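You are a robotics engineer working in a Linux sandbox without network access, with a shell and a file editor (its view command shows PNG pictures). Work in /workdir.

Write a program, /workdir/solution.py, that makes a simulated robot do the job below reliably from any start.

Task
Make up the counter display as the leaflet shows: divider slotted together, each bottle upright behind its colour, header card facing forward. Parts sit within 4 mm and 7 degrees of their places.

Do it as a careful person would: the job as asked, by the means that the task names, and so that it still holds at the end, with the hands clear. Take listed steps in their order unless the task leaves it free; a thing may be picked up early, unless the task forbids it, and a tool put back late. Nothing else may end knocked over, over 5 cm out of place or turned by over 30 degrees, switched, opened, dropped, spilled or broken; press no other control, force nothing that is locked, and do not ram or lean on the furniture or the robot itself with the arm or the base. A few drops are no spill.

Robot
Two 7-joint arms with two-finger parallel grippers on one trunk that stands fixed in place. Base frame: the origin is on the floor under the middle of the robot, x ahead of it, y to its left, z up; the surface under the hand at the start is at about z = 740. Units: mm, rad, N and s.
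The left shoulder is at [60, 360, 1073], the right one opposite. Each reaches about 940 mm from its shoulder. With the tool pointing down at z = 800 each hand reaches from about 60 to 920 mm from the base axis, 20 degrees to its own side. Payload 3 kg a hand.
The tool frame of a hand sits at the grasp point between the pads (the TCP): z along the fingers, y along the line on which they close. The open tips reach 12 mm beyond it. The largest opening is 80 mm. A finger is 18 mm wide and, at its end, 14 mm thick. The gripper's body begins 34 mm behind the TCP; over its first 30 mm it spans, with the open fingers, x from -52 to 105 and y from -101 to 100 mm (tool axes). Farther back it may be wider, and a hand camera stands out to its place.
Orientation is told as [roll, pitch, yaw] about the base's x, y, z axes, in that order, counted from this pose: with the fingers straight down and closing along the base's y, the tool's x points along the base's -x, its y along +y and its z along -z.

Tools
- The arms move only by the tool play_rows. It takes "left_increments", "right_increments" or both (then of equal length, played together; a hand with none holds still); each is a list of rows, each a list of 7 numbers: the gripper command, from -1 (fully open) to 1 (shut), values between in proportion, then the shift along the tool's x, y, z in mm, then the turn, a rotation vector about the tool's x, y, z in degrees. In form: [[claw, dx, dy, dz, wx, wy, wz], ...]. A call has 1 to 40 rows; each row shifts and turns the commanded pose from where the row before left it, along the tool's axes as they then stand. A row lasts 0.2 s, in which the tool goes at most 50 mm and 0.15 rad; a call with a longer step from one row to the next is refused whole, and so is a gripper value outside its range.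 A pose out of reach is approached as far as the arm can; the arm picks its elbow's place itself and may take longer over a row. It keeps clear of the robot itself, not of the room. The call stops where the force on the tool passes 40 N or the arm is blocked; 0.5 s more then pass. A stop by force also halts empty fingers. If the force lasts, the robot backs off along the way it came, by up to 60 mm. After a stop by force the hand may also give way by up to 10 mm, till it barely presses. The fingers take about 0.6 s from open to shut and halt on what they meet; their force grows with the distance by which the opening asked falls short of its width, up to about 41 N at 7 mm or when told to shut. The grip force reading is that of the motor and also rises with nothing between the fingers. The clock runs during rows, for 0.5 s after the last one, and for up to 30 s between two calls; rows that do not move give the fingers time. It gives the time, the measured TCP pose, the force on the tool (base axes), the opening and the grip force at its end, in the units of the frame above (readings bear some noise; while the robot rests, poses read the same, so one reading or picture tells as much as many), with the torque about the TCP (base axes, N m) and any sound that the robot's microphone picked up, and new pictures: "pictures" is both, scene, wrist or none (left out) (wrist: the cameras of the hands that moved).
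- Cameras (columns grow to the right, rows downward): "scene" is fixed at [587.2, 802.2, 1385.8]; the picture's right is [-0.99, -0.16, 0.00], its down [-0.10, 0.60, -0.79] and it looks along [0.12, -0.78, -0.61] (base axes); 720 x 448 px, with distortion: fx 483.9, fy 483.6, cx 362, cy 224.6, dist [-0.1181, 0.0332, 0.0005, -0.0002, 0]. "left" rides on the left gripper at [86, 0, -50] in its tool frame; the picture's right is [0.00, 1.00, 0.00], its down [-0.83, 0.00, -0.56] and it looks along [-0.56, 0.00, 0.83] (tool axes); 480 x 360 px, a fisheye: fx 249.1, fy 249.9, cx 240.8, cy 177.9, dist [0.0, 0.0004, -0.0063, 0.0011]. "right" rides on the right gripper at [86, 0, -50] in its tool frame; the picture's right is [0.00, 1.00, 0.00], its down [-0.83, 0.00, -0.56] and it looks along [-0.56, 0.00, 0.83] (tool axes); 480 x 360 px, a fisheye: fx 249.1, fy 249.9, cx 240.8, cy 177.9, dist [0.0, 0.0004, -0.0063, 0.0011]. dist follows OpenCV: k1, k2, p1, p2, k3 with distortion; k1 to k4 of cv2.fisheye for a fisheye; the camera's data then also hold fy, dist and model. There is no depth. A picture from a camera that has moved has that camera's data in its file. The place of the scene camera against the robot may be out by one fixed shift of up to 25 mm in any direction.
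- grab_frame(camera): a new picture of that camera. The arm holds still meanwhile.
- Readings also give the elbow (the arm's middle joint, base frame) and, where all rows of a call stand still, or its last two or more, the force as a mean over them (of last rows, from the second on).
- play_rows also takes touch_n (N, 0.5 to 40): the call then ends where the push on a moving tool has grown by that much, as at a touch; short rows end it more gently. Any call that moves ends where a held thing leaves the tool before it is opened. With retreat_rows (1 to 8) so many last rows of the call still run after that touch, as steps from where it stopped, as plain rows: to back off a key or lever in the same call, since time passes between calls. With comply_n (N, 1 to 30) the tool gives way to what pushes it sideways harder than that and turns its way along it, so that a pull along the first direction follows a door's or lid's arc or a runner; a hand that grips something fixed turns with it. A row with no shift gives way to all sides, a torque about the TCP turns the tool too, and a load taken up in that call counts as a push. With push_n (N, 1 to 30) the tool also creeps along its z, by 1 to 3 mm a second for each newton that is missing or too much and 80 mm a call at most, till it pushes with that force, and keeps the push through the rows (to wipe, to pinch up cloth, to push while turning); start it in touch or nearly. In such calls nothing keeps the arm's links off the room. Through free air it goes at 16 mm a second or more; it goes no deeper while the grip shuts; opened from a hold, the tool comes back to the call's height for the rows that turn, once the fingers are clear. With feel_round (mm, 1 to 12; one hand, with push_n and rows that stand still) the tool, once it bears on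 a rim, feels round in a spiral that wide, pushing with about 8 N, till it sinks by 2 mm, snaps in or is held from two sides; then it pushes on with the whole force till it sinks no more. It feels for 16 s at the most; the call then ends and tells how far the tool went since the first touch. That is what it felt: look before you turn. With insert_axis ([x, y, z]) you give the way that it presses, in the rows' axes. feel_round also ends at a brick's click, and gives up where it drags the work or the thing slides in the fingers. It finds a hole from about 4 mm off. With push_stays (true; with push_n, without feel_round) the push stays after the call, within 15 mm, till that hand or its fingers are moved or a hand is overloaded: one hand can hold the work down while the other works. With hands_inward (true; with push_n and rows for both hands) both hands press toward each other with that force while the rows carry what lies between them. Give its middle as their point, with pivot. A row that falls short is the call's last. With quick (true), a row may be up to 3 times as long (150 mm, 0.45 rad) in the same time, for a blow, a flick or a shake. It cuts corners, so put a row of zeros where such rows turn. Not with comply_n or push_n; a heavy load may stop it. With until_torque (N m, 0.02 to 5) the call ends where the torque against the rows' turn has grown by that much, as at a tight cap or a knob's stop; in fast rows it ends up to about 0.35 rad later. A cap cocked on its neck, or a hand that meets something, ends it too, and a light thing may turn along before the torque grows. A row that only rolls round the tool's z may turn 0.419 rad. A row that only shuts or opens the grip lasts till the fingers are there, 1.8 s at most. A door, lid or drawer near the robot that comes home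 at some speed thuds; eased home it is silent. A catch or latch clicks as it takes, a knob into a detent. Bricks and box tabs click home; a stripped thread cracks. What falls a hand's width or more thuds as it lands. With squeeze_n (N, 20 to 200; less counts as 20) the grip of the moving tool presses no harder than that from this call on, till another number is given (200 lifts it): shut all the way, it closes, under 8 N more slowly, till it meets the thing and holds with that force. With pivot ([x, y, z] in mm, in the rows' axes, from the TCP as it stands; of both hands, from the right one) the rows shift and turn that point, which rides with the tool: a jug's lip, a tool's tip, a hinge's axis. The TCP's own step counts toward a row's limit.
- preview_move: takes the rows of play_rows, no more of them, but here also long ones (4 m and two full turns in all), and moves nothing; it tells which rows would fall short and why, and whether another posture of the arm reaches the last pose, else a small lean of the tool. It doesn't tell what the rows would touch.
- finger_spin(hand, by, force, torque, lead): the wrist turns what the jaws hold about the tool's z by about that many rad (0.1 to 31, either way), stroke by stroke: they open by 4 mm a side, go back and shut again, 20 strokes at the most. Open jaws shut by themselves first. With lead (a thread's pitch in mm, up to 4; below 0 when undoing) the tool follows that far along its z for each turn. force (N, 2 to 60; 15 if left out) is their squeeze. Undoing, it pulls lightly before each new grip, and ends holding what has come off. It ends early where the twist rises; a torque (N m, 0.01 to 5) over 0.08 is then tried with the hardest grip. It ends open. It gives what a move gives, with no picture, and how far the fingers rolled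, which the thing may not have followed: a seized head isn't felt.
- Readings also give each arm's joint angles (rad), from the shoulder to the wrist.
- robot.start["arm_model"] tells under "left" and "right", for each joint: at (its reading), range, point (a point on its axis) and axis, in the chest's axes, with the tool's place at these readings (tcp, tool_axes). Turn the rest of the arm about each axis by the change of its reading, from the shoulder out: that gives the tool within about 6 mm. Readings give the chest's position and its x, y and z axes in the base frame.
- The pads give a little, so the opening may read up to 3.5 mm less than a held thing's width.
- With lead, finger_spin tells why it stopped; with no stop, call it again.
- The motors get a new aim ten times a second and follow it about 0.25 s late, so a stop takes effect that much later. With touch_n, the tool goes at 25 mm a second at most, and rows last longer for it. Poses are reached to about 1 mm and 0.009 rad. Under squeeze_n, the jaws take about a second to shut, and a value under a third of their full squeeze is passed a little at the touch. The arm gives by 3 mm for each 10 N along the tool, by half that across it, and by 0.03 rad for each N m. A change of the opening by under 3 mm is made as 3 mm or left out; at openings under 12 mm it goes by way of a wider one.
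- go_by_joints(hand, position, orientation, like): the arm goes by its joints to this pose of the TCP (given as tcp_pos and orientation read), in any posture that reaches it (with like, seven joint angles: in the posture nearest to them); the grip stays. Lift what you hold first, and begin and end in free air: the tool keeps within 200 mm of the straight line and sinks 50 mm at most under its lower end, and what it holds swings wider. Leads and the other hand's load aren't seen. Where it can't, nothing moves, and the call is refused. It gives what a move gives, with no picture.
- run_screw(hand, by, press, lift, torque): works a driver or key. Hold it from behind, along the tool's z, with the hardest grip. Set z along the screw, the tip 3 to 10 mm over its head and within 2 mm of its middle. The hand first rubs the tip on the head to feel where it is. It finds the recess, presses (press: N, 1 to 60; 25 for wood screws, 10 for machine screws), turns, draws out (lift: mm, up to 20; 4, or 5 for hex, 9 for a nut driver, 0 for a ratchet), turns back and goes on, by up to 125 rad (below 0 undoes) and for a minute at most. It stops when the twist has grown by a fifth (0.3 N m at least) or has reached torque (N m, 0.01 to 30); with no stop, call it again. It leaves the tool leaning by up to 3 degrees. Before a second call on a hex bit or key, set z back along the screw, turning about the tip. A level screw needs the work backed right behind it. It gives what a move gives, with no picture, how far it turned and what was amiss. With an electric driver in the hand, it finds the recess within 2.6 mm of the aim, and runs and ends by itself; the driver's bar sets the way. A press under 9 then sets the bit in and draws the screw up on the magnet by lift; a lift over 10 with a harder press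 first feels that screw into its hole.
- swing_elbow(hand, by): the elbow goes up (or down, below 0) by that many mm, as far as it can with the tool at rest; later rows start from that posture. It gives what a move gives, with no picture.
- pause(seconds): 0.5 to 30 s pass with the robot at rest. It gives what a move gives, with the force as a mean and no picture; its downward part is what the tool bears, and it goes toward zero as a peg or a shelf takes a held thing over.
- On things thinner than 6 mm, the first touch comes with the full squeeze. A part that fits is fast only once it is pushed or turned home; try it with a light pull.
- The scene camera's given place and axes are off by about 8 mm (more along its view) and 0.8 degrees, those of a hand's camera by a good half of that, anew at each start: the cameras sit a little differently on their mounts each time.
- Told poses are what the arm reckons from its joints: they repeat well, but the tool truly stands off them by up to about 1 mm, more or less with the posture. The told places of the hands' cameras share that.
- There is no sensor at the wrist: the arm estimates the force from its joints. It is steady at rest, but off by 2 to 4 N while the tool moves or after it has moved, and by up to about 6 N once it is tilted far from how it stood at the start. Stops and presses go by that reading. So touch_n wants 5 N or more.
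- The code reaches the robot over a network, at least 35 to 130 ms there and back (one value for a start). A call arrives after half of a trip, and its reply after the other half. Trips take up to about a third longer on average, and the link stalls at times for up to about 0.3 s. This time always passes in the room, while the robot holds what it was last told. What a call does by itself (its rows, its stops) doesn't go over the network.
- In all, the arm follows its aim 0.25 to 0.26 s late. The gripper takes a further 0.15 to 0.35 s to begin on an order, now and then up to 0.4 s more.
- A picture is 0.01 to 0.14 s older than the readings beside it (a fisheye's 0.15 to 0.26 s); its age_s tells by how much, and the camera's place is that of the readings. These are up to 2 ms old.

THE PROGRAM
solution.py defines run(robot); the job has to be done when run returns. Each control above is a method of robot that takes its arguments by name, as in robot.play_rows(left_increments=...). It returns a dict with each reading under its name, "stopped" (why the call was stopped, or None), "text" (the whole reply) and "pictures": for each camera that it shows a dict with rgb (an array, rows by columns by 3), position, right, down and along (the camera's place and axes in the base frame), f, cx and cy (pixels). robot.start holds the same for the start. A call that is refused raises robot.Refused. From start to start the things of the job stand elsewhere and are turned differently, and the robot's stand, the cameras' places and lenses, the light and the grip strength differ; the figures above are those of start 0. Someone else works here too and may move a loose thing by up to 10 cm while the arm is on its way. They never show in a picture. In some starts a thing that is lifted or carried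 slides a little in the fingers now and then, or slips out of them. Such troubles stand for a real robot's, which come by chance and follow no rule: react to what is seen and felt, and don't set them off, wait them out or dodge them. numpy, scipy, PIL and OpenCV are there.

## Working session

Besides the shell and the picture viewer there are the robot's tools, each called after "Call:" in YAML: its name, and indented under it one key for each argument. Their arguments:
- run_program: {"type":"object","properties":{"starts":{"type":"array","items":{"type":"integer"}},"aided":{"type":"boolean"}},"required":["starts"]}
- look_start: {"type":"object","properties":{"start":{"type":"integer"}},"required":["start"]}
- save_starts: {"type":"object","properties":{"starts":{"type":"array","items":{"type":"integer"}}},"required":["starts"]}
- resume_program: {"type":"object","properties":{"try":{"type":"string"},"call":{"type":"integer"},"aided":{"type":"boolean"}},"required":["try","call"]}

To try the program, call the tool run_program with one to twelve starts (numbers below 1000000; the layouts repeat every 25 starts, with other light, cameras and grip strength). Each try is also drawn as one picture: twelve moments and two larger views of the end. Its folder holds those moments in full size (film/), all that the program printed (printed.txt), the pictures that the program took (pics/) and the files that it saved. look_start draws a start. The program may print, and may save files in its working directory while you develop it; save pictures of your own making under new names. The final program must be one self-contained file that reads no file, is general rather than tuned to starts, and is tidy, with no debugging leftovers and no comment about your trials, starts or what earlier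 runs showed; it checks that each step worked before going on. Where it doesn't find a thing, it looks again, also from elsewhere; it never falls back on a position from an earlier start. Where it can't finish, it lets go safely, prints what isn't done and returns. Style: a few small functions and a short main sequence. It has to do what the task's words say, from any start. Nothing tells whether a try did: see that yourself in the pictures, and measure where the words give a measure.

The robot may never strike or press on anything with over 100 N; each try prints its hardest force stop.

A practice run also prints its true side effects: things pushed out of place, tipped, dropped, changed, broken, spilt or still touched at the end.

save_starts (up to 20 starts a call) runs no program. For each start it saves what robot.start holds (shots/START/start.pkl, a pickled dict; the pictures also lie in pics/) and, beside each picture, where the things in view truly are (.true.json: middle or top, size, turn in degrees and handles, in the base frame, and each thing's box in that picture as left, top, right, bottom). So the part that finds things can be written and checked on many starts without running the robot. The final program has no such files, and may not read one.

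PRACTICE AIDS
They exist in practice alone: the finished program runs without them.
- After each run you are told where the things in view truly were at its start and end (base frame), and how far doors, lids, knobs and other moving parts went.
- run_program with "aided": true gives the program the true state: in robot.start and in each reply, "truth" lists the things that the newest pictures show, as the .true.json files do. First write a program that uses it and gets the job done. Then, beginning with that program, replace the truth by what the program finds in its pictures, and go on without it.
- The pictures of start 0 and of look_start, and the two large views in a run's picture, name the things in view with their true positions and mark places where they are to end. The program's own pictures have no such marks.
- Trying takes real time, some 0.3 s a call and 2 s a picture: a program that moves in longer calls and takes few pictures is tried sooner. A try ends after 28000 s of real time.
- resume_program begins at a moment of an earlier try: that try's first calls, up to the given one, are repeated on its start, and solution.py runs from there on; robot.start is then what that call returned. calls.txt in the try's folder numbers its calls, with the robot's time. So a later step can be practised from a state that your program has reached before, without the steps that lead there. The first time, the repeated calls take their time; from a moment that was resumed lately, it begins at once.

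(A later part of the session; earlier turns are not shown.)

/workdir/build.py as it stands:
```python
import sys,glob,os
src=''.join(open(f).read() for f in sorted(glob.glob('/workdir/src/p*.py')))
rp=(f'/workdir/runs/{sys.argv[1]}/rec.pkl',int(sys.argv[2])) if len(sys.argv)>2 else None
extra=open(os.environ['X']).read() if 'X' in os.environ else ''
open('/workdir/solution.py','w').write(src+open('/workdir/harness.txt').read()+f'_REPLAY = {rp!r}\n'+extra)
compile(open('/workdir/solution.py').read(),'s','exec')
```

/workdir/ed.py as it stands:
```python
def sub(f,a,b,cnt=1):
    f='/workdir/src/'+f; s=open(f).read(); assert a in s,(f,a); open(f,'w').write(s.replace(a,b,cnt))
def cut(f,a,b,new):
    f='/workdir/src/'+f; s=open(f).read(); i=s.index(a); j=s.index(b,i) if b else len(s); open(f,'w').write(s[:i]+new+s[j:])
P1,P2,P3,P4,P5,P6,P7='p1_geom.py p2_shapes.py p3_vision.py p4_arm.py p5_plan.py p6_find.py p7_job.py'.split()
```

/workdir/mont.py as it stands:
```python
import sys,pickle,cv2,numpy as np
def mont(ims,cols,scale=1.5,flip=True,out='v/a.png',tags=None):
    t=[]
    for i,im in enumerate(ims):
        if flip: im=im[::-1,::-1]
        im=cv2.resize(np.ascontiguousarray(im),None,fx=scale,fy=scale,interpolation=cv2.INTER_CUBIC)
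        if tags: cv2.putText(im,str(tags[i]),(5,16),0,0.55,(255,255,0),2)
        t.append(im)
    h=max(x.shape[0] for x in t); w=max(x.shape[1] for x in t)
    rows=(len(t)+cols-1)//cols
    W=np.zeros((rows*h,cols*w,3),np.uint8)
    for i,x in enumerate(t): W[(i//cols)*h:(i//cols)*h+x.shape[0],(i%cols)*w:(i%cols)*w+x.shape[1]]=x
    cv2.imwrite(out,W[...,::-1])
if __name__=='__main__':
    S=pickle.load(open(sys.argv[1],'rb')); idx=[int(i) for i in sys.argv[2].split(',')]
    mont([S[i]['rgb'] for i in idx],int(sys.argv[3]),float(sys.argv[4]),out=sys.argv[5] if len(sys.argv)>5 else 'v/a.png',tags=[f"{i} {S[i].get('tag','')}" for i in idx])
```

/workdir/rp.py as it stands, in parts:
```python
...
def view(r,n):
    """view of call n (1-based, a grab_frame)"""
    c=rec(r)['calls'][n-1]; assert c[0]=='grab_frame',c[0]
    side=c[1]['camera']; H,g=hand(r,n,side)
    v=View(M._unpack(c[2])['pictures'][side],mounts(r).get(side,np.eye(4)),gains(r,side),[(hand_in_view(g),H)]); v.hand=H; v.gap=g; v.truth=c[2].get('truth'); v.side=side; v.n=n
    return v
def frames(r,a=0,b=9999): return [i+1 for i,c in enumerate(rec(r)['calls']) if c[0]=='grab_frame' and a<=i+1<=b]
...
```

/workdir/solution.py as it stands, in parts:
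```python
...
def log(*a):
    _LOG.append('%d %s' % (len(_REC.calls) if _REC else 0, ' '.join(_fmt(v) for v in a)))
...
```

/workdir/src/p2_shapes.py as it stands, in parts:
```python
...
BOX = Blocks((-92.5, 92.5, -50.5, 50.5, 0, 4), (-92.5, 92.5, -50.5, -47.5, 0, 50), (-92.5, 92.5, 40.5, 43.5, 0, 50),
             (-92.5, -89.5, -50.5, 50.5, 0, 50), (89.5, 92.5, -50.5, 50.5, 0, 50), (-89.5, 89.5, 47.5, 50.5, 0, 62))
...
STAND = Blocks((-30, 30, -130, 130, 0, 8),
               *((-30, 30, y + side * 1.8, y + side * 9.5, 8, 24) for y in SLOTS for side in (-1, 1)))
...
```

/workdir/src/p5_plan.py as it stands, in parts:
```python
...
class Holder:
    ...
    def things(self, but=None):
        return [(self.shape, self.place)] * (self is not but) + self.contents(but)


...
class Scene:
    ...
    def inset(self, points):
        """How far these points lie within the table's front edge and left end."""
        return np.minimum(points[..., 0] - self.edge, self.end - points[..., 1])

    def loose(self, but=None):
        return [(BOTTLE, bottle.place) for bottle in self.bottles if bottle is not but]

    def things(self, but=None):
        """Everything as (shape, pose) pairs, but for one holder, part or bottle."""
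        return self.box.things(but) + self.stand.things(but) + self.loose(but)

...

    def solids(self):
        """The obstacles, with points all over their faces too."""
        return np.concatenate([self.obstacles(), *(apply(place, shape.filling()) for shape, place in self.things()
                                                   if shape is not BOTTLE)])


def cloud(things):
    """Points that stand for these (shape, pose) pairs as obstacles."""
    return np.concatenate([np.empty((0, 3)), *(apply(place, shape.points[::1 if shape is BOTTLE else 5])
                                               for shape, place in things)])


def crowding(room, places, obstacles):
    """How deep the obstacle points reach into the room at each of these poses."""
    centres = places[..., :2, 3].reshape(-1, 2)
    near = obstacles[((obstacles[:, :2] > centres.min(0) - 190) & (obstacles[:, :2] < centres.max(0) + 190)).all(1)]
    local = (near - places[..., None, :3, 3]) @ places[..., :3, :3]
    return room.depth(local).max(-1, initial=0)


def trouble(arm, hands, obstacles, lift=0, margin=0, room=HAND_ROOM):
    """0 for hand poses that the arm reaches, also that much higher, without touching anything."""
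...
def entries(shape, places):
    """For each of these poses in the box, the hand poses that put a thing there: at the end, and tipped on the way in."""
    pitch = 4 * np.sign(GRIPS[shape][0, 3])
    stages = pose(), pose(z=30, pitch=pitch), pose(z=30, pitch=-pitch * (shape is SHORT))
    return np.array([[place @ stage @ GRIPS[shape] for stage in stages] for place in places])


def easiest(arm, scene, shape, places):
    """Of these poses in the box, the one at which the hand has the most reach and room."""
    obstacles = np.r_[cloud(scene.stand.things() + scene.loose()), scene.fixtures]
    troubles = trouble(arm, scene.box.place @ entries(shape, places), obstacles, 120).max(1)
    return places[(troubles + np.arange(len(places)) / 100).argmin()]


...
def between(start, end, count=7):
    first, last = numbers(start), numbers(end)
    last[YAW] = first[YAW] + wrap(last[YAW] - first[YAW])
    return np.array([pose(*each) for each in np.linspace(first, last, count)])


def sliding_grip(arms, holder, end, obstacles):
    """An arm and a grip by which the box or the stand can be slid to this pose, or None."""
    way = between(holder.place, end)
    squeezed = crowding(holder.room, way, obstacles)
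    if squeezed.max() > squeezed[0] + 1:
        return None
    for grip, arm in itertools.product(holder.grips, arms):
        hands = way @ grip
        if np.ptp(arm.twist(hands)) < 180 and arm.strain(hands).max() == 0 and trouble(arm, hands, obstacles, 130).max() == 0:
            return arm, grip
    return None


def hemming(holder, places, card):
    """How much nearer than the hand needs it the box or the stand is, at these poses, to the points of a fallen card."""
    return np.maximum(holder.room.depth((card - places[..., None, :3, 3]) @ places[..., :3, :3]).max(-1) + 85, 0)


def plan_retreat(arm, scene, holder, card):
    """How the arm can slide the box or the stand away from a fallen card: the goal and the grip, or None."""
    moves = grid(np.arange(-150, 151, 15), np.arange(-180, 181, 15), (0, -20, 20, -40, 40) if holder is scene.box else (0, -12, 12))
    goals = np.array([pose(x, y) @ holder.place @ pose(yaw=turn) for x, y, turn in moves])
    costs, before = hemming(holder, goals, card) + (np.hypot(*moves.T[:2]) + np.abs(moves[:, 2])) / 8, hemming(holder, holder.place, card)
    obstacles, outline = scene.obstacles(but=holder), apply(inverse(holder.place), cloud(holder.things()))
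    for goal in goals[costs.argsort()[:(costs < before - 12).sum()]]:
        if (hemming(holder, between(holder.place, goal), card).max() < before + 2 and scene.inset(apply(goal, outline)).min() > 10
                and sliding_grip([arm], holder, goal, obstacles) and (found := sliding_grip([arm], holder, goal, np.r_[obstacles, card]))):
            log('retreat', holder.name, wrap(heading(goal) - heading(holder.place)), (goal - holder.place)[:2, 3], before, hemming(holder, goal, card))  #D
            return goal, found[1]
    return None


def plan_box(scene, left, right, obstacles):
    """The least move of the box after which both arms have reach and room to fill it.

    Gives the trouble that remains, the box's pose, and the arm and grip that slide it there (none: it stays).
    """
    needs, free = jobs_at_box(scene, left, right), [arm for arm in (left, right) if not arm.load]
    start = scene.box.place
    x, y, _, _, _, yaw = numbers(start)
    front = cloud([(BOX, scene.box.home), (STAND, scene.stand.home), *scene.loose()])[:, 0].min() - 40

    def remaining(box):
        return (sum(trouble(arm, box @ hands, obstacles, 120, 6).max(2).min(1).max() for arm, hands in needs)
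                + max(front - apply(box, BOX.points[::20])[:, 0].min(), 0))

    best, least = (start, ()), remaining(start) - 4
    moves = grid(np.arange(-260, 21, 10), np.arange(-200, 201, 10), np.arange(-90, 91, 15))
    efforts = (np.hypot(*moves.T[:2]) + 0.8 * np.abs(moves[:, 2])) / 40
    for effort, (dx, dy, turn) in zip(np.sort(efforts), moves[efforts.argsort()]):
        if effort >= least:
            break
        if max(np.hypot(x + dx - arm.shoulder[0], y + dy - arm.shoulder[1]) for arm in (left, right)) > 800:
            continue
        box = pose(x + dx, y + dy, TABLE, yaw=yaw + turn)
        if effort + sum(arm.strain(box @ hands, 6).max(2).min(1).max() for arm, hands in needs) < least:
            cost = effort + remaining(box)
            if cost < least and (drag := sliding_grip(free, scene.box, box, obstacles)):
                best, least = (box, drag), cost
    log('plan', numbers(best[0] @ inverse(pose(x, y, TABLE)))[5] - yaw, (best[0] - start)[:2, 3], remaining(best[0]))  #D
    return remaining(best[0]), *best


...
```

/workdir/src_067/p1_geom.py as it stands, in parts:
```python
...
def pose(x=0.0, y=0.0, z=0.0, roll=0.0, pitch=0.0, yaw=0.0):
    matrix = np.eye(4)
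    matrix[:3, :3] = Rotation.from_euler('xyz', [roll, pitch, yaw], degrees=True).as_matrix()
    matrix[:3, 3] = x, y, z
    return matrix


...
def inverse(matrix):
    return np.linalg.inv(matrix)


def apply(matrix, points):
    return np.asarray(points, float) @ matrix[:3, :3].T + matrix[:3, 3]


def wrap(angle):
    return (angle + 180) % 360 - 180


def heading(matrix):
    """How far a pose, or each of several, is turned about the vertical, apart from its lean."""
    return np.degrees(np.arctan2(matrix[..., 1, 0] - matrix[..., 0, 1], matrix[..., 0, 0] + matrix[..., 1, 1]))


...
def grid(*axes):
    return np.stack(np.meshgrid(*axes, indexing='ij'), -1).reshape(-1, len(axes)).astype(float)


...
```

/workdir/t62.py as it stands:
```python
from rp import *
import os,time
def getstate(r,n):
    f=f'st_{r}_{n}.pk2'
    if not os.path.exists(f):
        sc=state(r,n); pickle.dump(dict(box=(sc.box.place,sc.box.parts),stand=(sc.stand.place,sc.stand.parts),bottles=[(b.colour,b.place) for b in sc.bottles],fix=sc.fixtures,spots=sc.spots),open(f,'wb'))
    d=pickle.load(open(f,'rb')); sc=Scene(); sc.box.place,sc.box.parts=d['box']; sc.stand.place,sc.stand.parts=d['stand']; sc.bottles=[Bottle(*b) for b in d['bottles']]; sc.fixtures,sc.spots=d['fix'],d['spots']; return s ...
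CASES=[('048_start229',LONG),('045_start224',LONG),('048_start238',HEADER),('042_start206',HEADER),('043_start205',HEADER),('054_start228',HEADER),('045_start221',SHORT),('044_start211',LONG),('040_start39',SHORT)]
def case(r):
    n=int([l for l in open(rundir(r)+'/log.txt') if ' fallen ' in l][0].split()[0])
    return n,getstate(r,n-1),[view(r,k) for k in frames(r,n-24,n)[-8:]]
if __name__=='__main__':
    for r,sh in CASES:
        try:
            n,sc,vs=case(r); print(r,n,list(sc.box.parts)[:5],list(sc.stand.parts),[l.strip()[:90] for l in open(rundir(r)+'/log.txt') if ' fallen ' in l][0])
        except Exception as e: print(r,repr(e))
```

View /workdir/v/a.png

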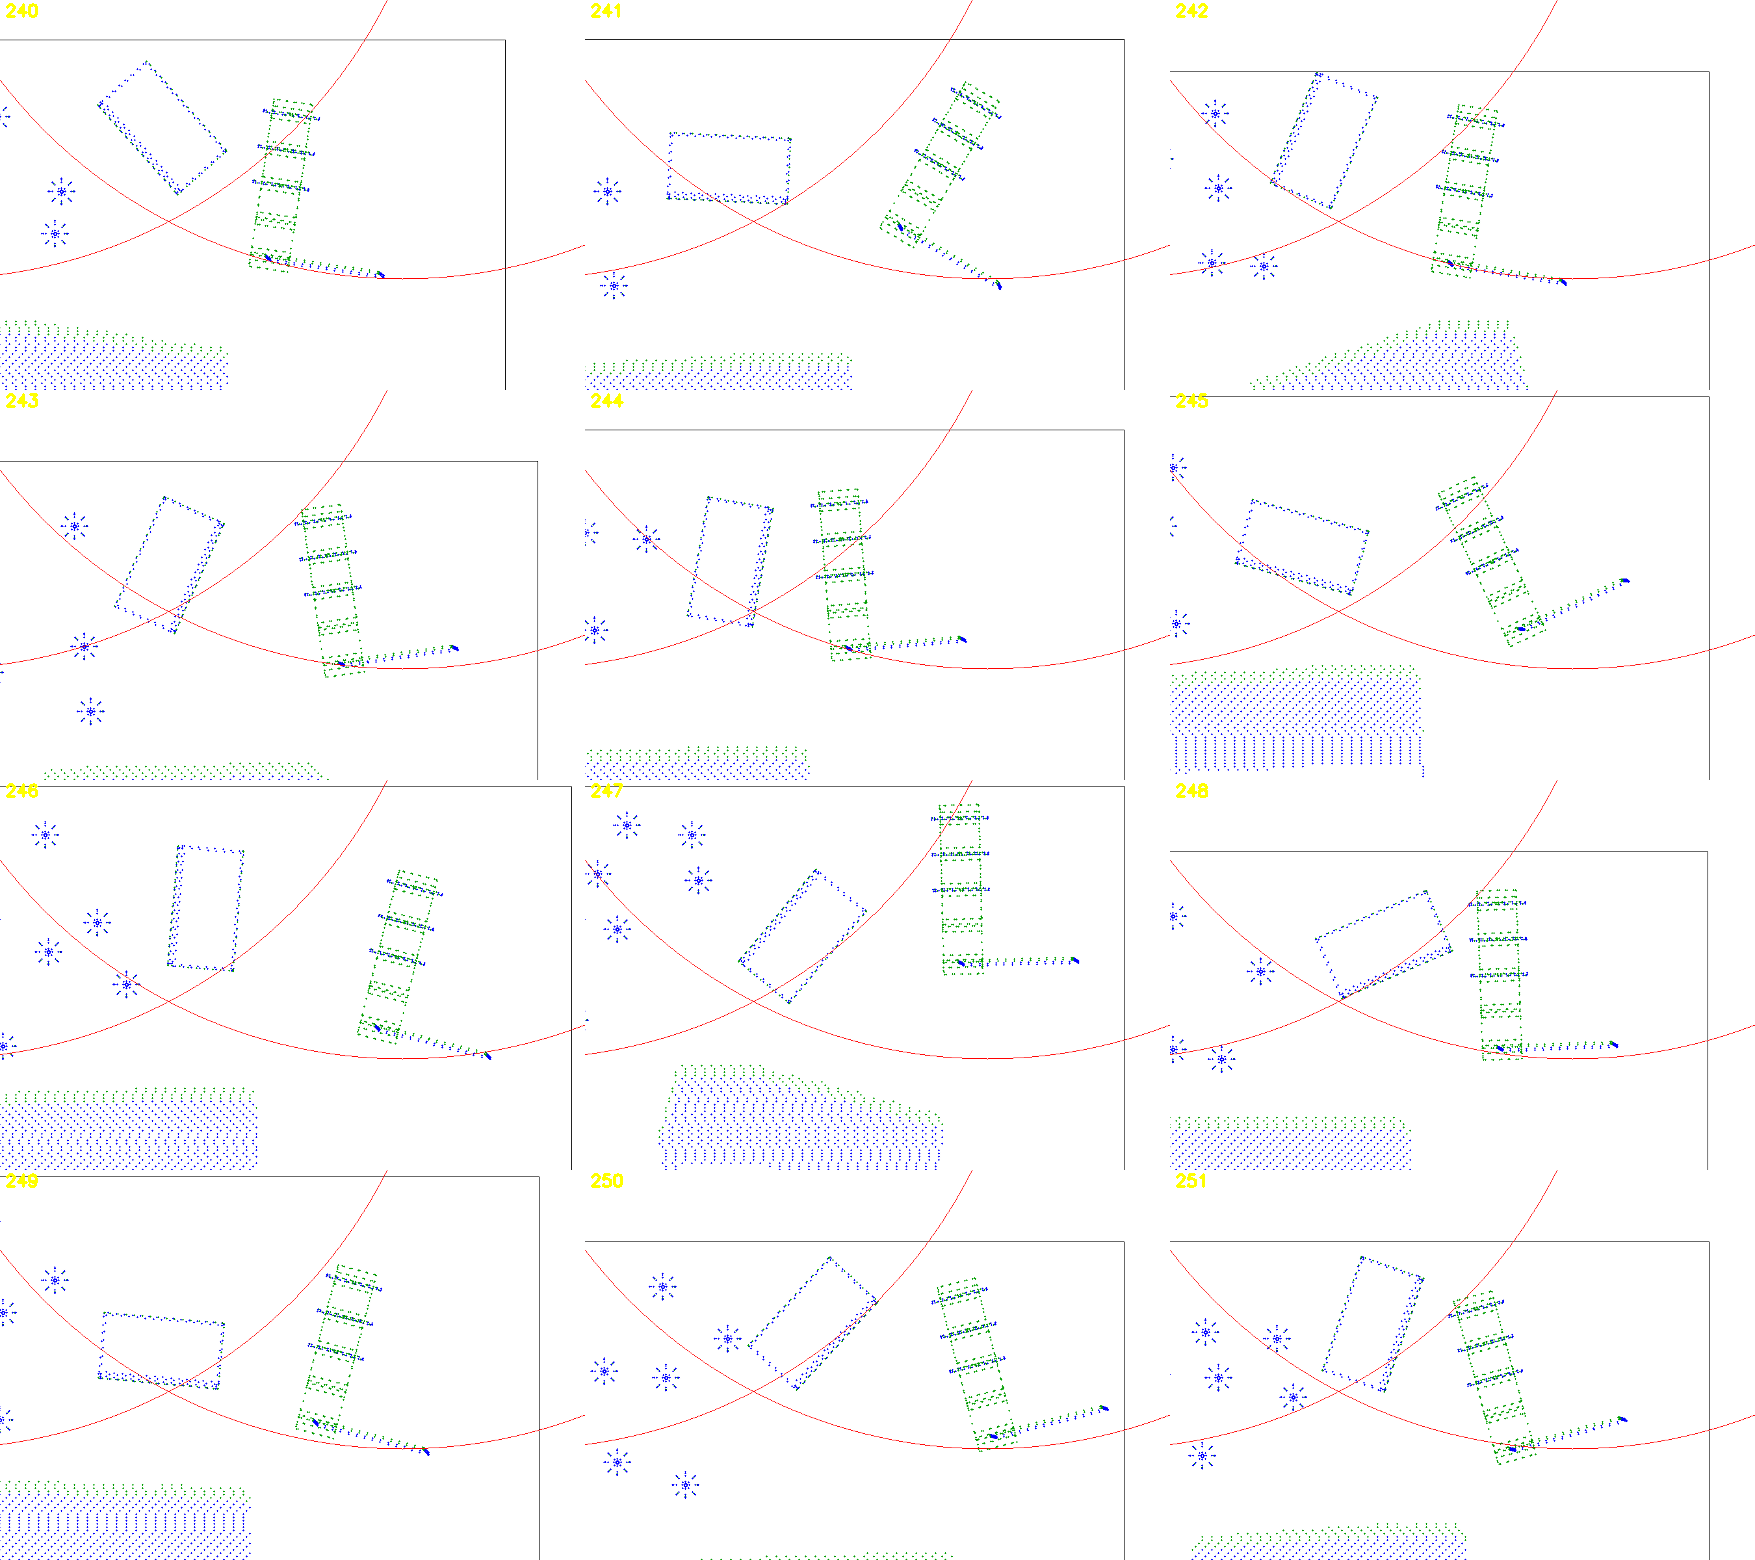

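```bash
cd /workdir && cat > e.py <<'E'
from ed import *
sub(P5,'''    def solids(self):''','''    def surroundings(self, holder):
        """The obstacles that stay when the box or the stand is slid."""
        return np.r_[cloud((self.stand if holder is self.box else self.box).things() + self.loose()), self.fixtures]

    def solids(self):''')
sub(P5,'''    obstacles = np.r_[cloud(scene.stand.things() + scene.loose()), scene.fixtures]
    troubles = trouble(arm, scene.box.place @ entries(shape, places), obstacles, 120).max(1)''','''    troubles = trouble(arm, scene.box.place @ entries(shape, places), scene.surroundings(scene.box), 120).max(1)''')
cut(P5,'def plan_retreat(','def plan_box','''def plan_retreat(arm, scene, holder, card):
    """How the arm can slide the box or the stand away from a fallen card: the goal and the grip, or None."""
    turns = (0, -20, 20, -40, 40) if holder is scene.box else (0, -12, 12)
    moves = grid(np.arange(-120, 81, 20), np.arange(-160, 161, 20), turns)
    goals = np.array([pose(x, y) @ holder.place @ pose(yaw=turn) for x, y, turn in moves])
    costs = hemming(holder, goals, card) + (np.hypot(*moves.T[:2]) + np.abs(moves[:, 2])) / 8
    before, obstacles = hemming(holder, holder.place, card), scene.surroundings(holder)
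    outline = apply(inverse(holder.place), cloud(holder.things()))
    for goal in goals[costs.argsort()[:(costs < before - 12).sum()]]:
        way = between(holder.place, goal)
        if (hemming(holder, way, card).max() < before + 2 and scene.inset(apply(goal, outline)).min() > 5
                and is_clear(holder, way, obstacles) and (found := sliding_grip([arm], holder, way, np.r_[obstacles, card]))):
            log('retreat', holder.name, wrap(heading(goal) - heading(holder.place)), (goal - holder.place)[:2, 3], before, hemming(holder, goal, card))  #D
            return goal, found[1]
    return None


''')
cut(P5,'def sliding_grip(','    for grip, arm in','''def is_clear(holder, way, obstacles):
    squeezed = crowding(holder.room, way, obstacles)
    return squeezed.max() <= squeezed[0] + 1


def sliding_grip(arms, holder, way, obstacles):
    """An arm and a grip by which the box or the stand can be slid along this way, or None."""
''')
sub(P5,'''            cost = effort + remaining(box)
            if cost < least and (drag := sliding_grip(free, scene.box, box, obstacles)):''','''            cost, way = effort + remaining(box), between(start, box)
            if cost < least and is_clear(scene.box, way, obstacles) and (drag := sliding_grip(free, scene.box, way, obstacles)):''')
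sub(P5,'''    front = cloud([(BOX, scene.box.home), (STAND, scene.stand.home), *scene.loose()])[:, 0].min() - 40
''','')
sub(P5,"max(front - apply(box, BOX.points[::20])[:, 0].min(), 0))","max(5 - scene.inset(apply(box, BOX.points[::20])).min(), 0))")
E
python e.py; (timeout 550 python t73.py 0 2 > o0.txt & timeout 550 python t73.py 1 2 > o1.txt; wait); cat o0.txt o1.txt | grep -v " \['OK'\]"
```

```text
240 short strip 3 [702 -92] ['box 56 (73->17)', 'FAIL', [0, 17], '0 pinch [14.8 67.9 14.2 74.6]'] 4s
241 short strip 1 [543 218] ['stand 56 (67->0)', 'OK'] 0s
242 long strip [632 105] ['stand 80 (75->0)', 'box 60 (66->4)', 'OK'] 0s
242 long strip [634  89] ['box 100 (87->0)', 'stand 60 (56->0)', 'OK'] 0s
243 short strip 3 [673 132] ['box 63 (80->0)', 'OK'] 0s
243 short strip 3 [713 117] ['box 72 (70->0)', 'OK'] 0s
244 short strip 2 [822  37] ['box 44 (72->0)', 'stand 60 (72->0)', 'FAIL', [0, 0], '0 pinch [69.6 28.2 76.5 21.3]'] 5s
244 short strip 1 [543  62] ['stand 100 (88->0)', 'OK'] 0s
245 long strip [663  99] ['stand 82 (103->0)', 'OK'] 0s
246 short strip 3 [549 169] ['box 82 (69->0)', 'OK'] 0s
247 short strip 1 [669 169] ['box 107 (96->1)', 'OK'] 0s
248 short strip 1 [539 142] ['box 56 (88->0)', 'OK'] 0s
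248 long strip [783  84] ['box 161 (96->14)', 'OK'] 0s
249 short strip 1 [589  40] ['box 80 (76->0)', 'OK'] 0s
250 long strip [606 237] ['stand 20 (88->54)', 'box 44 (82->8)', 'OK'] 1s
250 short strip 2 [751 213] ['stand 44 (46->17)', 'OK'] 0s
251 short strip 2 [744 124] ['box 40 (83->45)', 'stand 80 (72->0)', 'drag', [0, 45], '0 pinch [18.0 14.5 18.0 13.6]'] 1s
251 long strip [883 219] ['stand 100 (99->0)', 'FAIL', [0, 2], '0 pinch [75.8 41.8 41.8 75.8 14.6 113.7]'] 4s
240 short strip 1 [552  86] ['box 100 (90->0)', 'stand 63 (77->0)', 'OK'] 0s
240 short strip 2 [597  93] ['stand 82 (96->0)', 'box 100 (94->0)', 'OK'] 0s
241 short strip 1 [672 121] ['box 100 (66->0)', 'OK'] 0s
242 long strip [ 620 -108] ['box 100 (95->0)', 'OK'] 0s
243 long strip [879  44] ['box 56 (71->0)', 'FAIL', [0, 0], '0 pinch [76.9 119.9 124.4 76.9 192.4 33.0]'] 5s
244 short strip 3 [769  64] ['stand 89 (103->0)', 'box 100 (81->2)', 'OK'] 0s
244 long strip [742  47] ['stand 82 (88->0)', 'box 72 (84->35)', 'drag', [0, 35], '0 pinch [1.4 11.8 11.8 1.4 13.3 36.0]'] 1s
248 short strip 3 [572  46] ['box 82 (89->7)', 'OK'] 0s
248 short strip 1 [547 170] ['stand 89 (93->0)', 'box 56 (81->0)', 'OK'] 0s
249 short strip 3 [784 137] ['stand 80 (91->0)', 'OK'] 0s
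249 long strip [787 152] ['stand 100 (90->0)', 'box 60 (47->0)', 'OK'] 0s
250 short strip 3 [675 207] ['box 44 (88->23)', 'OK'] 0s
```

```bash
cd /workdir && sed -i '/^def stand_back/d' xh.txt && (cat xh.txt xc.txt; echo "_WHICH=('long strip','short strip 1','short strip 3','header')") > xx.txt; X=xx.txt python build.py
```

```text
(no output)
```

Call:
run_program:
  starts: [248,240,246,243]
  aided: true

```text
start 248: the program ran to its end; ended at 1306 s after 811 calls; force stops 0; side effects: none; picture: runs/068_start248/film.png
truly, at the start (base frame, mm): counter box middle [671.0, 78.0, 771.0], turned -82.0 degrees; long divider strip middle [781.0, 248.0, 777.0], turned -89.0 degrees; short divider strip middle [616.0, 244.0, 777.0], turned -89.0 degrees; short divider strip middle [671.0, 245.0, 777.0], turned -89.0 degrees; short divider strip middle [726.0, 246.0, 777.0], turned -89.0 degrees; header card middle [834.0, 249.0, 833.0], turned -89.0 degrees; blue display bottle middle [623.0, -258.0, 797.0], turned -102.0 degrees; white display bottle middle [625.0, -332.0, 797.0], turned -75.0 degrees; pink display bottle middle [618.0, -442.0, 797.0], turned -68.0 degrees; orange display bottle middle [707.0, -125.0, 797.0], turned -120.0 degrees; blue display bottle middle [740.0, -412.0, 797.0], turned -82.0 degrees; white display bottle middle [840.0, -184.0, 797.0], turned 122.0 degrees; orange display bottle middle [824.0, -258.0, 797.0], turned 15.0 degrees; pink display bottle middle [867.0, -325.0, 797.0], turned -80.0 degrees; strip stand middle [726.0, 246.0, 752.0], turned -89.0 degrees; purple display bottle middle [725.0, -332.0, 797.0], turned -67.0 degrees
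truly, at the end (base frame, mm): counter box middle [678.0, 62.0, 771.0], turned -47.0 degrees; long divider strip middle [675.0, 60.0, 773.0], turned -46.0 degrees; short divider strip middle [675.0, 59.0, 773.0], turned 43.0 degrees; short divider strip middle [644.0, 92.0, 773.0], turned 45.0 degrees; short divider strip middle [706.0, 27.0, 773.0], turned 43.0 degrees; header card middle [712.0, 93.0, 829.0], turned -47.0 degrees; blue display bottle middle [623.0, -258.0, 797.0], turned -102.0 degrees; white display bottle middle [625.0, -332.0, 797.0], turned -75.0 degrees; pink display bottle middle [618.0, -442.0, 797.0], turned -68.0 degrees; orange display bottle middle [707.0, -125.0, 797.0], turned -120.0 degrees; blue display bottle middle [740.0, -412.0, 797.0], turned -82.0 degrees; white display bottle middle [840.0, -184.0, 797.0], turned 122.0 degrees; orange display bottle middle [824.0, -258.0, 797.0], turned 15.0 degrees; pink display bottle middle [867.0, -325.0, 797.0], turned -80.0 degrees
Not in the display: 8 of the bottles.

start 240: the program ran to its end; ended at 1278 s after 829 calls; force stops 0; side effects: none; picture: runs/068_start240/film.png
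truly, at the start (base frame, mm): counter box middle [606.0, -11.0, 771.0], turned -138.0 degrees; long divider strip middle [769.0, 160.0, 777.0], turned -99.0 degrees; short divider strip middle [606.0, 186.0, 777.0], turned -99.0 degrees; short divider strip middle [660.0, 177.0, 777.0], turned -99.0 degrees; short divider strip middle [714.0, 169.0, 777.0], turned -99.0 degrees; header card middle [821.0, 152.0, 833.0], turned -99.0 degrees; blue display bottle middle [591.0, -266.0, 797.0], turned -118.0 degrees; white display bottle middle [600.0, -389.0, 797.0], turned -5.0 degrees; pink display bottle middle [522.0, -358.0, 797.0], turned -64.0 degrees; orange display bottle middle [771.0, -181.0, 797.0], turned -106.0 degrees; blue display bottle middle [590.0, -474.0, 797.0], turned -92.0 degrees; white display bottle middle [704.0, -173.0, 797.0], turned -104.0 degrees; orange display bottle middle [823.0, -336.0, 797.0], turned -122.0 degrees; pink display bottle middle [818.0, -484.0, 797.0], turned -44.0 degrees; strip stand middle [714.0, 169.0, 752.0], turned -99.0 degrees; purple display bottle middle [675.0, -382.0, 797.0], turned -67.0 degrees
truly, at the end (base frame, mm): counter box middle [634.0, -63.0, 771.0], turned -120.0 degrees; long divider strip middle [631.0, -62.0, 773.0], turned -120.0 degrees; short divider strip middle [631.0, -62.0, 773.0], turned -31.0 degrees; short divider strip middle [654.0, -23.0, 773.0], turned -31.0 degrees; short divider strip middle [608.0, -100.0, 773.0], turned 149.0 degrees; header card middle [941.0, 262.0, 741.0], turned -95.0 degrees; blue display bottle middle [591.0, -266.0, 797.0], turned -118.0 degrees; white display bottle middle [600.0, -389.0, 797.0], turned -5.0 degrees; pink display bottle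 middle [522.0, -358.0, 797.0], turned -64.0 degrees; orange display bottle middle [771.0, -181.0, 797.0], turned -106.0 degrees; blue display bottle middle [590.0, -474.0, 797.0], turned -92.0 degrees; white display bottle middle [704.0, -173.0, 797.0], turned -104.0 degrees; orange display bottle middle [823.0, -336.0, 797.0], turned -122.0 degrees; pink display bottle middle [818.0, -484.0, 797.0], turned -44.0 degrees; purple display bottle middle [675.0, -382.0, 797.0], turned -67.0 degrees
Stopped: the header was dropped and can't be picked up.
Not in the display: the header, 8 of the bottles.

start 246: the program ran to its end; ended at 1311 s after 780 calls; force stops 0; side effects: none; picture: runs/068_start246/film.png
truly, at the start (base frame, mm): counter box middle [608.0, 54.0, 771.0], turned 175.0 degrees; long divider strip middle [769.0, 325.0, 777.0], turned -105.0 degrees; short divider strip middle [610.0, 368.0, 777.0], turned -105.0 degrees; short divider strip middle [663.0, 354.0, 777.0], turned -105.0 degrees; short divider strip middle [716.0, 340.0, 777.0], turned -105.0 degrees; header card middle [821.0, 312.0, 833.0], turned -105.0 degrees; blue display bottle middle [629.0, -109.0, 797.0], turned -100.0 degrees; white display bottle middle [493.0, -185.0, 797.0], turned -81.0 degrees; pink display bottle middle [550.0, -408.0, 797.0], turned -25.0 degrees; orange display bottle middle [727.0, -63.0, 797.0], turned 91.0 degrees; blue display bottle middle [650.0, -415.0, 797.0], turned -113.0 degrees; white display bottle middle [670.0, -183.0, 797.0], turned -56.0 degrees; orange display bottle middle [819.0, -257.0, 797.0], turned -130.0 degrees; pink display bottle middle [702.0, -327.0, 797.0], turned 104.0 degrees; purple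 display bottle middle [625.0, -282.0, 797.0], turned -67.0 degrees; strip stand middle [716.0, 340.0, 752.0], turned -105.0 degrees
truly, at the end (base frame, mm): counter box middle [607.0, 50.0, 771.0], turned 174.0 degrees; long divider strip middle [607.0, 54.0, 773.0], turned 174.0 degrees; short divider strip middle [607.0, 54.0, 773.0], turned -96.0 degrees; short divider strip middle [652.0, 49.0, 773.0], turned -95.0 degrees; short divider strip middle [672.0, 251.0, 769.0], turned -47.0 degrees; header card middle [799.0, 407.0, 830.0], turned -105.0 degrees; blue display bottle middle [629.0, -109.0, 797.0], turned -100.0 degrees; white display bottle middle [493.0, -185.0, 797.0], turned -81.0 degrees; pink display bottle middle [550.0, -408.0, 797.0], turned -25.0 degrees; orange display bottle middle [727.0, -63.0, 797.0], turned 91.0 degrees; blue display bottle middle [650.0, -415.0, 797.0], turned -113.0 degrees; white display bottle middle [670.0, -183.0, 797.0], turned -56.0 degrees; orange display bottle middle [819.0, -257.0, 797.0], turned -130.0 degrees; pink display bottle middle [702.0, -327.0, 797.0], turned 104.0 degrees; purple display bottle middle [625.0, -282.0, 797.0], turned -67.0 degrees; strip stand middle [673.0, 350.0, 752.0], turned -105.0 degrees
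Stopped: a card doesn't stay straight between the fingers.
Not in the display: the short strip 3, the header, 8 of the bottles.

start 243: the program ran to its end; ended at 1592 s after 1049 calls; force stops 0; side effects: none; picture: runs/068_start243/film.png
truly, at the start (base frame, mm): counter box middle [782.0, 11.0, 771.0], turned -24.0 degrees; long divider strip middle [836.0, 267.0, 777.0], turned -82.0 degrees; short divider strip middle [673.0, 246.0, 777.0], turned -82.0 degrees; short divider strip middle [727.0, 253.0, 777.0], turned -82.0 degrees; short divider strip middle [782.0, 260.0, 777.0], turned -82.0 degrees; header card middle [889.0, 274.0, 833.0], turned -82.0 degrees; blue display bottle middle [620.0, -146.0, 797.0], turned -117.0 degrees; white display bottle middle [598.0, -327.0, 797.0], turned 13.0 degrees; pink display bottle middle [759.0, -483.0, 797.0], turned -88.0 degrees; orange display bottle middle [809.0, -131.0, 797.0], turned -72.0 degrees; blue display bottle middle [609.0, -411.0, 797.0], turned 14.0 degrees; white display bottle middle [914.0, -121.0, 797.0], turned -114.0 degrees; orange display bottle middle [849.0, -275.0, 797.0], turned -96.0 degrees; pink display bottle middle [929.0, -372.0, 797.0], turned -42.0 degrees; purple display bottle middle [725.0, -332.0, 797.0], turned -67.0 degrees; strip stand middle [782.0, 260.0, 752.0], turned -82.0 degrees
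truly, at the end (base frame, mm): counter box middle [666.0, -72.0, 771.0], turned -23.0 degrees; long divider strip middle [666.0, -76.0, 773.0], turned -23.0 degrees; short divider strip middle [665.0, -76.0, 773.0], turned 67.0 degrees; short divider strip middle [623.0, -58.0, 773.0], turned 68.0 degrees; short divider strip middle [707.0, -94.0, 773.0], turned -112.0 degrees; header card middle [627.0, 152.0, 758.0], turned -18.0 degrees; blue display bottle middle [620.0, -146.0, 797.0], turned -117.0 degrees; white display bottle middle [598.0, -327.0, 797.0], turned 13.0 degrees; pink display bottle middle [759.0, -483.0, 797.0], turned -88.0 degrees; orange display bottle middle [809.0, -131.0, 797.0], turned -72.0 degrees; blue display bottle middle [609.0, -411.0, 797.0], turned 14.0 degrees; white display bottle middle [914.0, -121.0, 797.0], turned -114.0 degrees; orange display bottle middle [849.0, -275.0, 797.0], turned -96.0 degrees; pink display bottle middle [929.0, -372.0, 797.0], turned -42.0 degrees
Stopped: the header was dropped and can't be picked up.
Stopped: a grip missed.
Not in the display: the header, 8 of the bottles.
```

```bash
cd /workdir && sed -i 's/-e pinch/-e pinch -e retreat/' sm && W=150 ./sm 068
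```

```text
== 068_start240
129 FORCED long strip 1.14 [1.1 -79.0 240.0 0.3 -23.1 -0.2]
130 truth (([576.0 48.0 766.0] -138.00 28))
170 retreat box 0.00 [60.0 -80.0] 97.65 0.00
234 pinch [0.0 0.0 0.0 6.6 0.0 22.0]
338 FORCED short strip 1 0.31 [-146.8 -153.0 130.0 0.2 -0.4 31.9]
339 truth (([587.0 163.0 793.0] -90.00 0) ([642.0 179.0 777.0] -99.00 0) ([697.0 171.0 777.0] -99.00 0))
395 loose grip 1.49 [0.0 0.0 0.0 180.0 0.0 180.0] 3 16 22 0.00 0.00 of 1344
449 pinch [25.8 0.00 25.3 0.00]
552 FORCED short strip 3 0.60 [-71.7 -47.1 169.7 0.1 -10.6 59.9]
553 truth (([628.0 -60.0 773.0] -32.00 0) ([651.0 -22.0 773.0] -32.00 0) ([539.0 63.0 741.0] -155.00 90))
594 pinch [9.6 0.00 15.4 0.00]
658 SETBACK something slipped out of the left hand
699 retreat stand 0.00 [-80.0 140.0] 98.95 0.03
752 loose grip 5.13 [-47.2 0.0 0.0 180.0 0.0 180.0] 3 48 22 50.00 0.00 of 63
752 loose grip 5.13 [-47.2 0.0 0.0 180.0 0.0 180.0] 3 48 22 50.00 0.00 of 63
752 loose grip 4.95 [-23.6 0.0 0.0 180.0 0.0 180.0] 3 48 22 50.00 0.00 of 63
752 loose grip 5.40 [-70.8 0.0 -0.0 180.0 0.0 180.0] 3 48 22 50.00 0.00 of 63
752 loose grip 4.95 [-23.6 0.0 0.0 180.0 0.0 180.0] 3 48 22 50.00 0.00 of 63
752 loose grip 5.17 [-88.5 0.0 42.3 0.0 -90.0 0.0] 3 48 22 50.00 0.00 of 63
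752 loose grip 5.40 [-70.8 0.0 -0.0 180.0 0.0 180.0] 3 48 22 50.00 0.00 of 63
752 loose grip 5.13 [-47.2 0.0 0.0 180.0 0.0 180.0] 3 48 22 50.00 0.00 of 63
752 loose grip 5.38 [-88.5 0.0 21.0 0.0 -90.0 0.0] 3 48 22 50.00 0.00 of 63
752 loose grip 4.95 [-23.6 0.0 0.0 180.0 0.0 180.0] 3 48 22 50.00 0.00 of 63
752 loose grip 4.97 [-88.5 0.0 85.0 0.0 -90.0 0.0] 3 48 22 50.00 0.00 of 63
752 loose grip 4.97 [-88.5 0.0 85.0 0.0 -90.0 0.0] 3 48 22 50.00 0.00 of 63
752 loose grip 5.13 [-47.2 0.0 0.0 180.0 0.0 180.0] 3 48 22 50.00 0.00 of 63
752 loose grip 4.97 [-88.5 0.0 85.0 0.0 -90.0 0.0] 3 48 22 50.00 0.00 of 63
752 loose grip 4.95 [-23.6 0.0 0.0 180.0 0.0 180.0] 3 48 22 50.00 0.00 of 63
752 loose grip 4.97 [-88.5 0.0 85.0 0.0 -90.0 0.0] 3 48 22 50.00 0.00 of 63
752 loose grip 5.13 [-47.2 0.0 0.0 180.0 0.0 180.0] 3 48 22 50.00 0.00 of 63
752 loose grip 4.97 [-88.5 0.0 85.0 0.0 -90.0 0.0] 3 48 22 50.00 0.00 of 63
752 loose grip 4.95 [-23.6 0.0 0.0 180.0 0.0 180.0] 3 48 22 50.00 0.00 of 63
752 loose grip 4.97 [-88.5 0.0 85.0 0.0 -90.0 0.0] 3 48 22 50.00 0.00 of 63
752 loose grip 5.02 [-88.5 0.0 63.7 0.0 -90.0 0.0] 3 48 22 50.00 0.00 of 63
752 loose grip 4.97 [-88.5 0.0 85.0 0.0 -90.0 0.0] 3 48 22 50.00 0.00 of 63
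752 loose grip 4.97 [-88.5 0.0 85.0 0.0 -90.0 0.0] 3 48 22 50.00 0.00 of 63
752 loose grip 5.02 [-88.5 0.0 63.7 0.0 -90.0 0.0] 3 48 22 50.00 0.00 of 63
752 loose grip 4.97 [-88.5 0.0 85.0 0.0 -90.0 0.0] 3 48 22 50.00 0.00 of 63
752 loose grip 4.97 [-88.5 0.0 85.0 0.0 -90.0 0.0] 3 48 22 50.00 0.00 of 63
752 loose grip 5.13 [88.5 0.0 21.0 -0.0 90.0 0.0] 3 36 22 40.00 0.00 of 63
752 retreat stand 12.00 [0.0 160.0] 55.94 8.72
805 loose grip 5.14 [88.5 0.0 21.0 -0.0 90.0 0.0] 3 36 22 40.00 0.00 of 63
805 loose grip 4.77 [88.5 0.0 63.7 -0.0 90.0 0.0] 3 36 22 40.00 0.00 of 63
805 loose grip 5.14 [88.5 0.0 21.0 -0.0 90.0 0.0] 3 36 22 40.00 0.00 of 63
805 loose grip 4.77 [88.5 0.0 63.7 -0.0 90.0 0.0] 3 36 22 40.00 0.00 of 63
805 loose grip 5.38 [-88.5 0.0 21.0 0.0 -90.0 0.0] 3 48 22 50.00 0.00 of 63
805 loose grip 5.38 [-88.5 0.0 21.0 0.0 -90.0 0.0] 3 48 22 50.00 0.00 of 63
805 loose grip 5.14 [88.5 0.0 21.0 -0.0 90.0 0.0] 3 36 22 40.00 0.00 of 63
805 loose grip 5.38 [-88.5 0.0 21.0 0.0 -90.0 0.0] 3 48 22 50.00 0.00 of 63
805 loose grip 4.77 [88.5 0.0 63.7 -0.0 90.0 0.0] 3 36 22 40.00 0.00 of 63
805 loose grip 5.14 [88.5 0.0 21.0 -0.0 90.0 0.0] 3 36 22 40.00 0.00 of 63
805 loose grip 5.38 [-88.5 0.0 21.0 0.0 -90.0 0.0] 3 48 22 50.00 0.00 of 63
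805 loose grip 4.77 [88.5 0.0 63.7 -0.0 90.0 0.0] 3 36 22 40.00 0.00 of 63
805 loose grip 5.14 [88.5 0.0 21.0 -0.0 90.0 0.0] 3 36 22 40.00 0.00 of 63
805 loose grip 5.38 [-88.5 0.0 21.0 0.0 -90.0 0.0] 3 48 22 50.00 0.00 of 63
805 loose grip 5.76 [-88.5 0.0 21.0 0.0 -90.0 0.0] 3 60 22 60.00 0.00 of 63
805 loose grip 4.77 [88.5 0.0 63.7 -0.0 90.0 0.0] 3 36 22 40.00 0.00 of 63
805 loose grip 5.14 [88.5 0.0 21.0 -0.0 90.0 0.0] 3 36 22 40.00 0.00 of 63
805 loose grip 4.72 [88.5 0.0 85.0 -0.0 90.0 0.0] 3 36 22 40.00 0.00 of 63
805 STOPPED the header was dropped and can't be picked up
829 cpu 139.84
== 068_start243
76 SETBACK the box is not where it was
163 FORCED long strip 0.59 [2.9 55.7 274.3 0.1 -22.4 -126.5]
164 truth (([747.0 97.0 741.0] 162.00 90))
204 pinch [18.0 18.0 18.0 18.0 40.2 18.0]
204 retreat box 0.00 [-40.0 -60.0] 70.39 0.00
268 pinch [0.0 4.5 4.5 0.0 4.8 22.6]
333 from side [0.4 -11.4 -0.3] 1.90 near [0.7 -10.9 -0.8] 1.89
344 from side [1.5 0.0 0.4] 1.89 near [1.6 -0.1 0.5] 1.88
391 FORCED short strip 1 0.92 [0.5 30.4 170.6 0.3 -31.1 -90.1]
392 truth (([649.0 0.0 823.0] -114.00 17) ([662.0 244.0 777.0] -82.00 0) ([716.0 251.0 777.0] -82.00 0))
433 loose grip 1.58 [0.0 0.0 58.0 0.0 0.0 0.0] 3 16 22 0.00 15.00 of 1204
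487 pinch [32.2 0.03 35.3 0.00]
528 from side [2.1 -10.0 -1.1] 1.89 near [2.4 -10.0 -1.0] 1.88
539 from side [-0.5 -0.5 0.6] 1.92 near [-0.5 -0.6 0.7] 1.91
609 FORCED short strip 3 1.06 [45.0 30.5 169.9 -0.1 -0.6 -89.9]
610 truth (([630.0 -37.0 773.0] 67.00 1) ([589.0 -20.0 773.0] 68.00 0) ([692.0 -4.0 818.0] -113.00 6))
651 loose grip 1.50 [0.0 0.0 58.0 0.0 0.0 0.0] 3 16 22 0.00 0.00 of 1120
705 pinch [30.0 0.00 29.7 0.00]
745 from side [2.2 -13.1 -0.2] 1.90 near [2.5 -13.0 -0.2] 1.88
756 from side [-0.3 -0.4 0.6] 1.91 near [-0.6 -0.4 0.7] 1.92
791 FORCED header 1.20 [-40.3 85.8 281.1 -0.0 22.7 -0.2]
792 truth (([623.0 153.0 758.0] -21.00 83))
823 retreat box 0.00 [40.0 -40.0] 61.40 39.38
877 STOPPED the header was dropped and can't be picked up
891 SETBACK a grip missed
904 SETBACK a grip missed
917 SETBACK a grip missed
930 SETBACK a grip missed
943 SETBACK a grip missed
956 SETBACK a grip missed
969 SETBACK a grip missed
982 SETBACK a grip missed
995 SETBACK a grip missed
1008 SETBACK a grip missed
1021 SETBACK a grip missed
1034 SETBACK a grip missed
1047 SETBACK a grip missed
1047 STOPPED a grip missed
1049 cpu 142.16
== 068_start246
129 FORCED long strip 1.14 [1.5 -78.9 240.4 0.2 -23.4 -0.1]
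130 truth (([638.0 131.0 769.0] 175.00 2))
170 loose grip 1.49 [0.0 0.0 0.0 180.0 0.0 180.0] 3 16 22 0.00 0.00 of 1372
224 pinch [0.0 32.7 17.1 12.6 10.0 14.2]
278 from side [5.6 -15.0 1.4] 1.80 near [5.6 -14.9 1.3] 1.80
289 from side [0.6 -0.7 -0.5] 1.99 near [0.6 -0.7 -0.5] 1.99
336 FORCED short strip 1 0.31 [51.5 -249.6 128.9 -0.1 0.0 81.7]
337 truth (([576.0 309.0 773.0] -103.00 6) ([626.0 363.0 777.0] -105.00 0) ([679.0 349.0 777.0] -105.00 0))
393 loose grip 1.51 [0.0 0.0 58.0 0.0 0.0 0.0] 3 16 22 0.00 0.00 of 1064
447 pinch [0.00 13.0 0.00 12.6]
487 from side [5.5 -13.0 1.5] 1.81 near [5.7 -12.5 1.2] 1.81
494 from side [22.6 -23.6 -19.3] 1.95 near [11.6 -11.4 1.0] 1.16
505 from side [8.9 6.5 1.6] 1.90 near [8.8 6.4 1.7] 1.86
516 from side [0.4 -1.0 2.1] 1.72 near [0.3 -0.9 1.9] 1.73
586 FORCED short strip 3 0.60 [9.3 -148.8 154.1 0.1 -10.9 86.1]
587 truth (([607.0 54.0 773.0] -96.00 0) ([652.0 49.0 773.0] -95.00 0) ([640.0 185.0 741.0] -98.00 90))
628 pinch [0.00 16.9 0.00 17.3]
668 from side [5.9 -12.5 1.9] 1.61 near [6.1 -12.4 2.1] 1.62
679 from side [-22.2 1.4 -0.4] 1.64 near [-2.2 0.6 0.2] 1.66
691 from side [-25.3 -0.2 -1.1] 1.72 near [-9.1 -0.9 1.1] 1.58
702 from side [10.0 -1.4 1.0] 1.67 near [0.3 -1.3 1.0] 1.54
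713 from side [-26.3 -0.1 -2.3] 1.87 near [-0.8 -0.7 0.4] 1.64
724 from side [7.1 28.8 -64.6] 1.25 near [3.4 -1.0 0.5] 1.00
735 from side [-24.4 0.4 -0.3] 1.70 near [-2.6 0.4 -0.4] 1.61
746 from side [-1.9 21.5 -88.2] 1.44 near [-6.9 -1.2 -1.7] 1.20
757 from side [-24.8 0.0 -0.4] 1.79 near [5.5 -0.9 0.6] 1.67
768 from side [18.8 -1.7 -3.9] 1.24 near [-5.4 -1.3 -0.1] 1.12
774 STOPPED a card doesn't stay straight between the fingers
780 cpu 112.96
== 068_start248
129 FORCED long strip 0.94 [0.4 72.2 240.1 0.0 0.1 -0.2]
130 truth (([737.0 148.0 781.0] -68.00 90))
170 loose grip 3.93 [88.5 0.0 29.0 -0.0 90.0 0.0] 3 36 22 40.00 0.00 of 1190
225 pinch [0.0 0.0 0.0 0.0 0.0 0.0]
318 FORCED short strip 1 0.96 [-1.4 -37.0 170.2 0.2 -43.7 89.9]
319 truth (([608.0 41.0 809.0] 23.00 32) ([675.0 245.0 777.0] -89.00 0) ([730.0 246.0 777.0] -89.00 0))
360 loose grip 1.71 [0.0 0.0 58.0 0.0 0.0 0.0] 3 16 22 0.00 15.00 of 1246
414 pinch [0.00 21.7 0.00 26.0]
454 from side [-1.8 -12.3 0.2] 1.85 near [-2.0 -12.4 0.2] 1.84
465 from side [0.5 -5.1 -13.3] 1.83 near [2.5 -1.1 2.3] 1.13
476 from side [0.1 -0.1 0.2] 1.84 near [0.2 -0.2 1.0] 1.78
546 FORCED short strip 3 1.16 [44.7 -37.2 170.2 -0.2 0.0 89.8]
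547 truth (([661.0 65.0 773.0] 22.00 0) ([643.0 107.0 773.0] 23.00 0) ([610.0 -44.0 741.0] -55.00 90))
588 pinch [18.0 12.9 18.5 11.2]
588 retreat box 20.00 [80.0 20.0] 89.92 0.00
652 pinch [0.00 15.4 0.00 18.8]
744 FORCED header 1.09 [-39.5 84.8 279.3 0.1 -0.2 -0.2]
745 truth (([769.0 82.0 784.0] -47.00 60))
776 loose grip 3.61 [23.6 0.0 0.0 180.0 0.0 180.0] 3 24 22 -20.00 0.00 of 560
789 quarters 0 [0.06 0.28 1.0 0.26]
811 cpu 110.63
```

```bash
cd /workdir && python - <<'E'
from rp import *
ims=[]
for r,ns in (('068_start246',[668,679,702,724]),('068_start240',[699,752,805]),('068_start243',[823,877])):
    for n in ns:
        f=frames(r,n-8,n)
        ims.append(view(r,f[-1]).rgb.clip(0,255).astype(np.uint8))
mont(ims,3,1.2,True,'/workdir/v/a.png',list(range(len(ims))))
E
W=190 ./lg 068_start240 640 760 | grep -v "loose grip"
```

```text
642 confirm box [634.5 -63.6 -120.2] moved [0.6 3.1 1.2] 0.98
642 find_card short strip 3 [46.6 -3.8 4.0 0.0 0.0 90.9] 0.59
646 confirm stand [696.3 170.6 -98.0] moved [-0.1 -0.8 0.2] 0.93
646 find_card header [-80.4 110.3 5.1 -0.2 -3.3 0.0] 0.73
651 confirm stand [696.0 170.4 -98.1] moved [0.3 -0.3 -0.1] 0.97
657 drawn 0.94 0.48
658   l [765.5 117.5 1023.0 0.3 18.5 -110.9] e [-125.0 -4.1 -83.9 -3.7 -20.9 11.5] g 0.00 F (0.20 -0.10 0.30) stopped in row 6 (left hand): the held thing left the tool; the commanded pose i
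658 SETBACK something slipped out of the left hand
663 confirm stand [696.9 170.0 -98.1] moved [0.3 0.9 -0.0] 0.96
663 find_card header [-96.6 110.3 4.1 -3.6 -3.3 0.0] 0.10
666 confirm stand [697.0 170.4 -98.2] moved [-0.5 0.1 -0.1] 0.92
666 find_card header [-62.8 110.4 6.1 -5.0 -3.3 0.0] 0.14
669 confirm stand [697.0 170.4 -98.1] moved [0.1 0.0 0.1] 0.95
669 find_card header [-64.5 110.9 5.9 -4.0 -3.3 0.0] 0.11
684 fallen [924.0 249.1 743.9 -89.7 -1.9 -99.3] 1.12
699 fallen [923.4 249.7 744.6 -89.6 -2.5 -99.3] 1.27
699 retreat stand 0.00 [-80.0 140.0] 98.95 0.03
703 confirm stand [697.2 170.5 -98.1] moved [-0.1 0.1 -0.0] 0.95
709 confirm stand [697.3 170.0 -98.1] moved [0.5 0.2 0.0] 0.98
720 confirm stand [617.7 310.1 -98.1] moved [-0.5 2.1 0.1] 0.96
737 fallen [902.1 295.1 739.4 -89.8 -0.8 -122.9] 1.14
752 fallen [901.9 295.3 739.9 -89.6 -0.8 -123.1] 1.28
752 retreat stand 12.00 [0.0 160.0] 55.94 8.72
756 confirm stand [617.7 310.1 -98.2] moved [0.0 0.1 -0.0] 0.98
```

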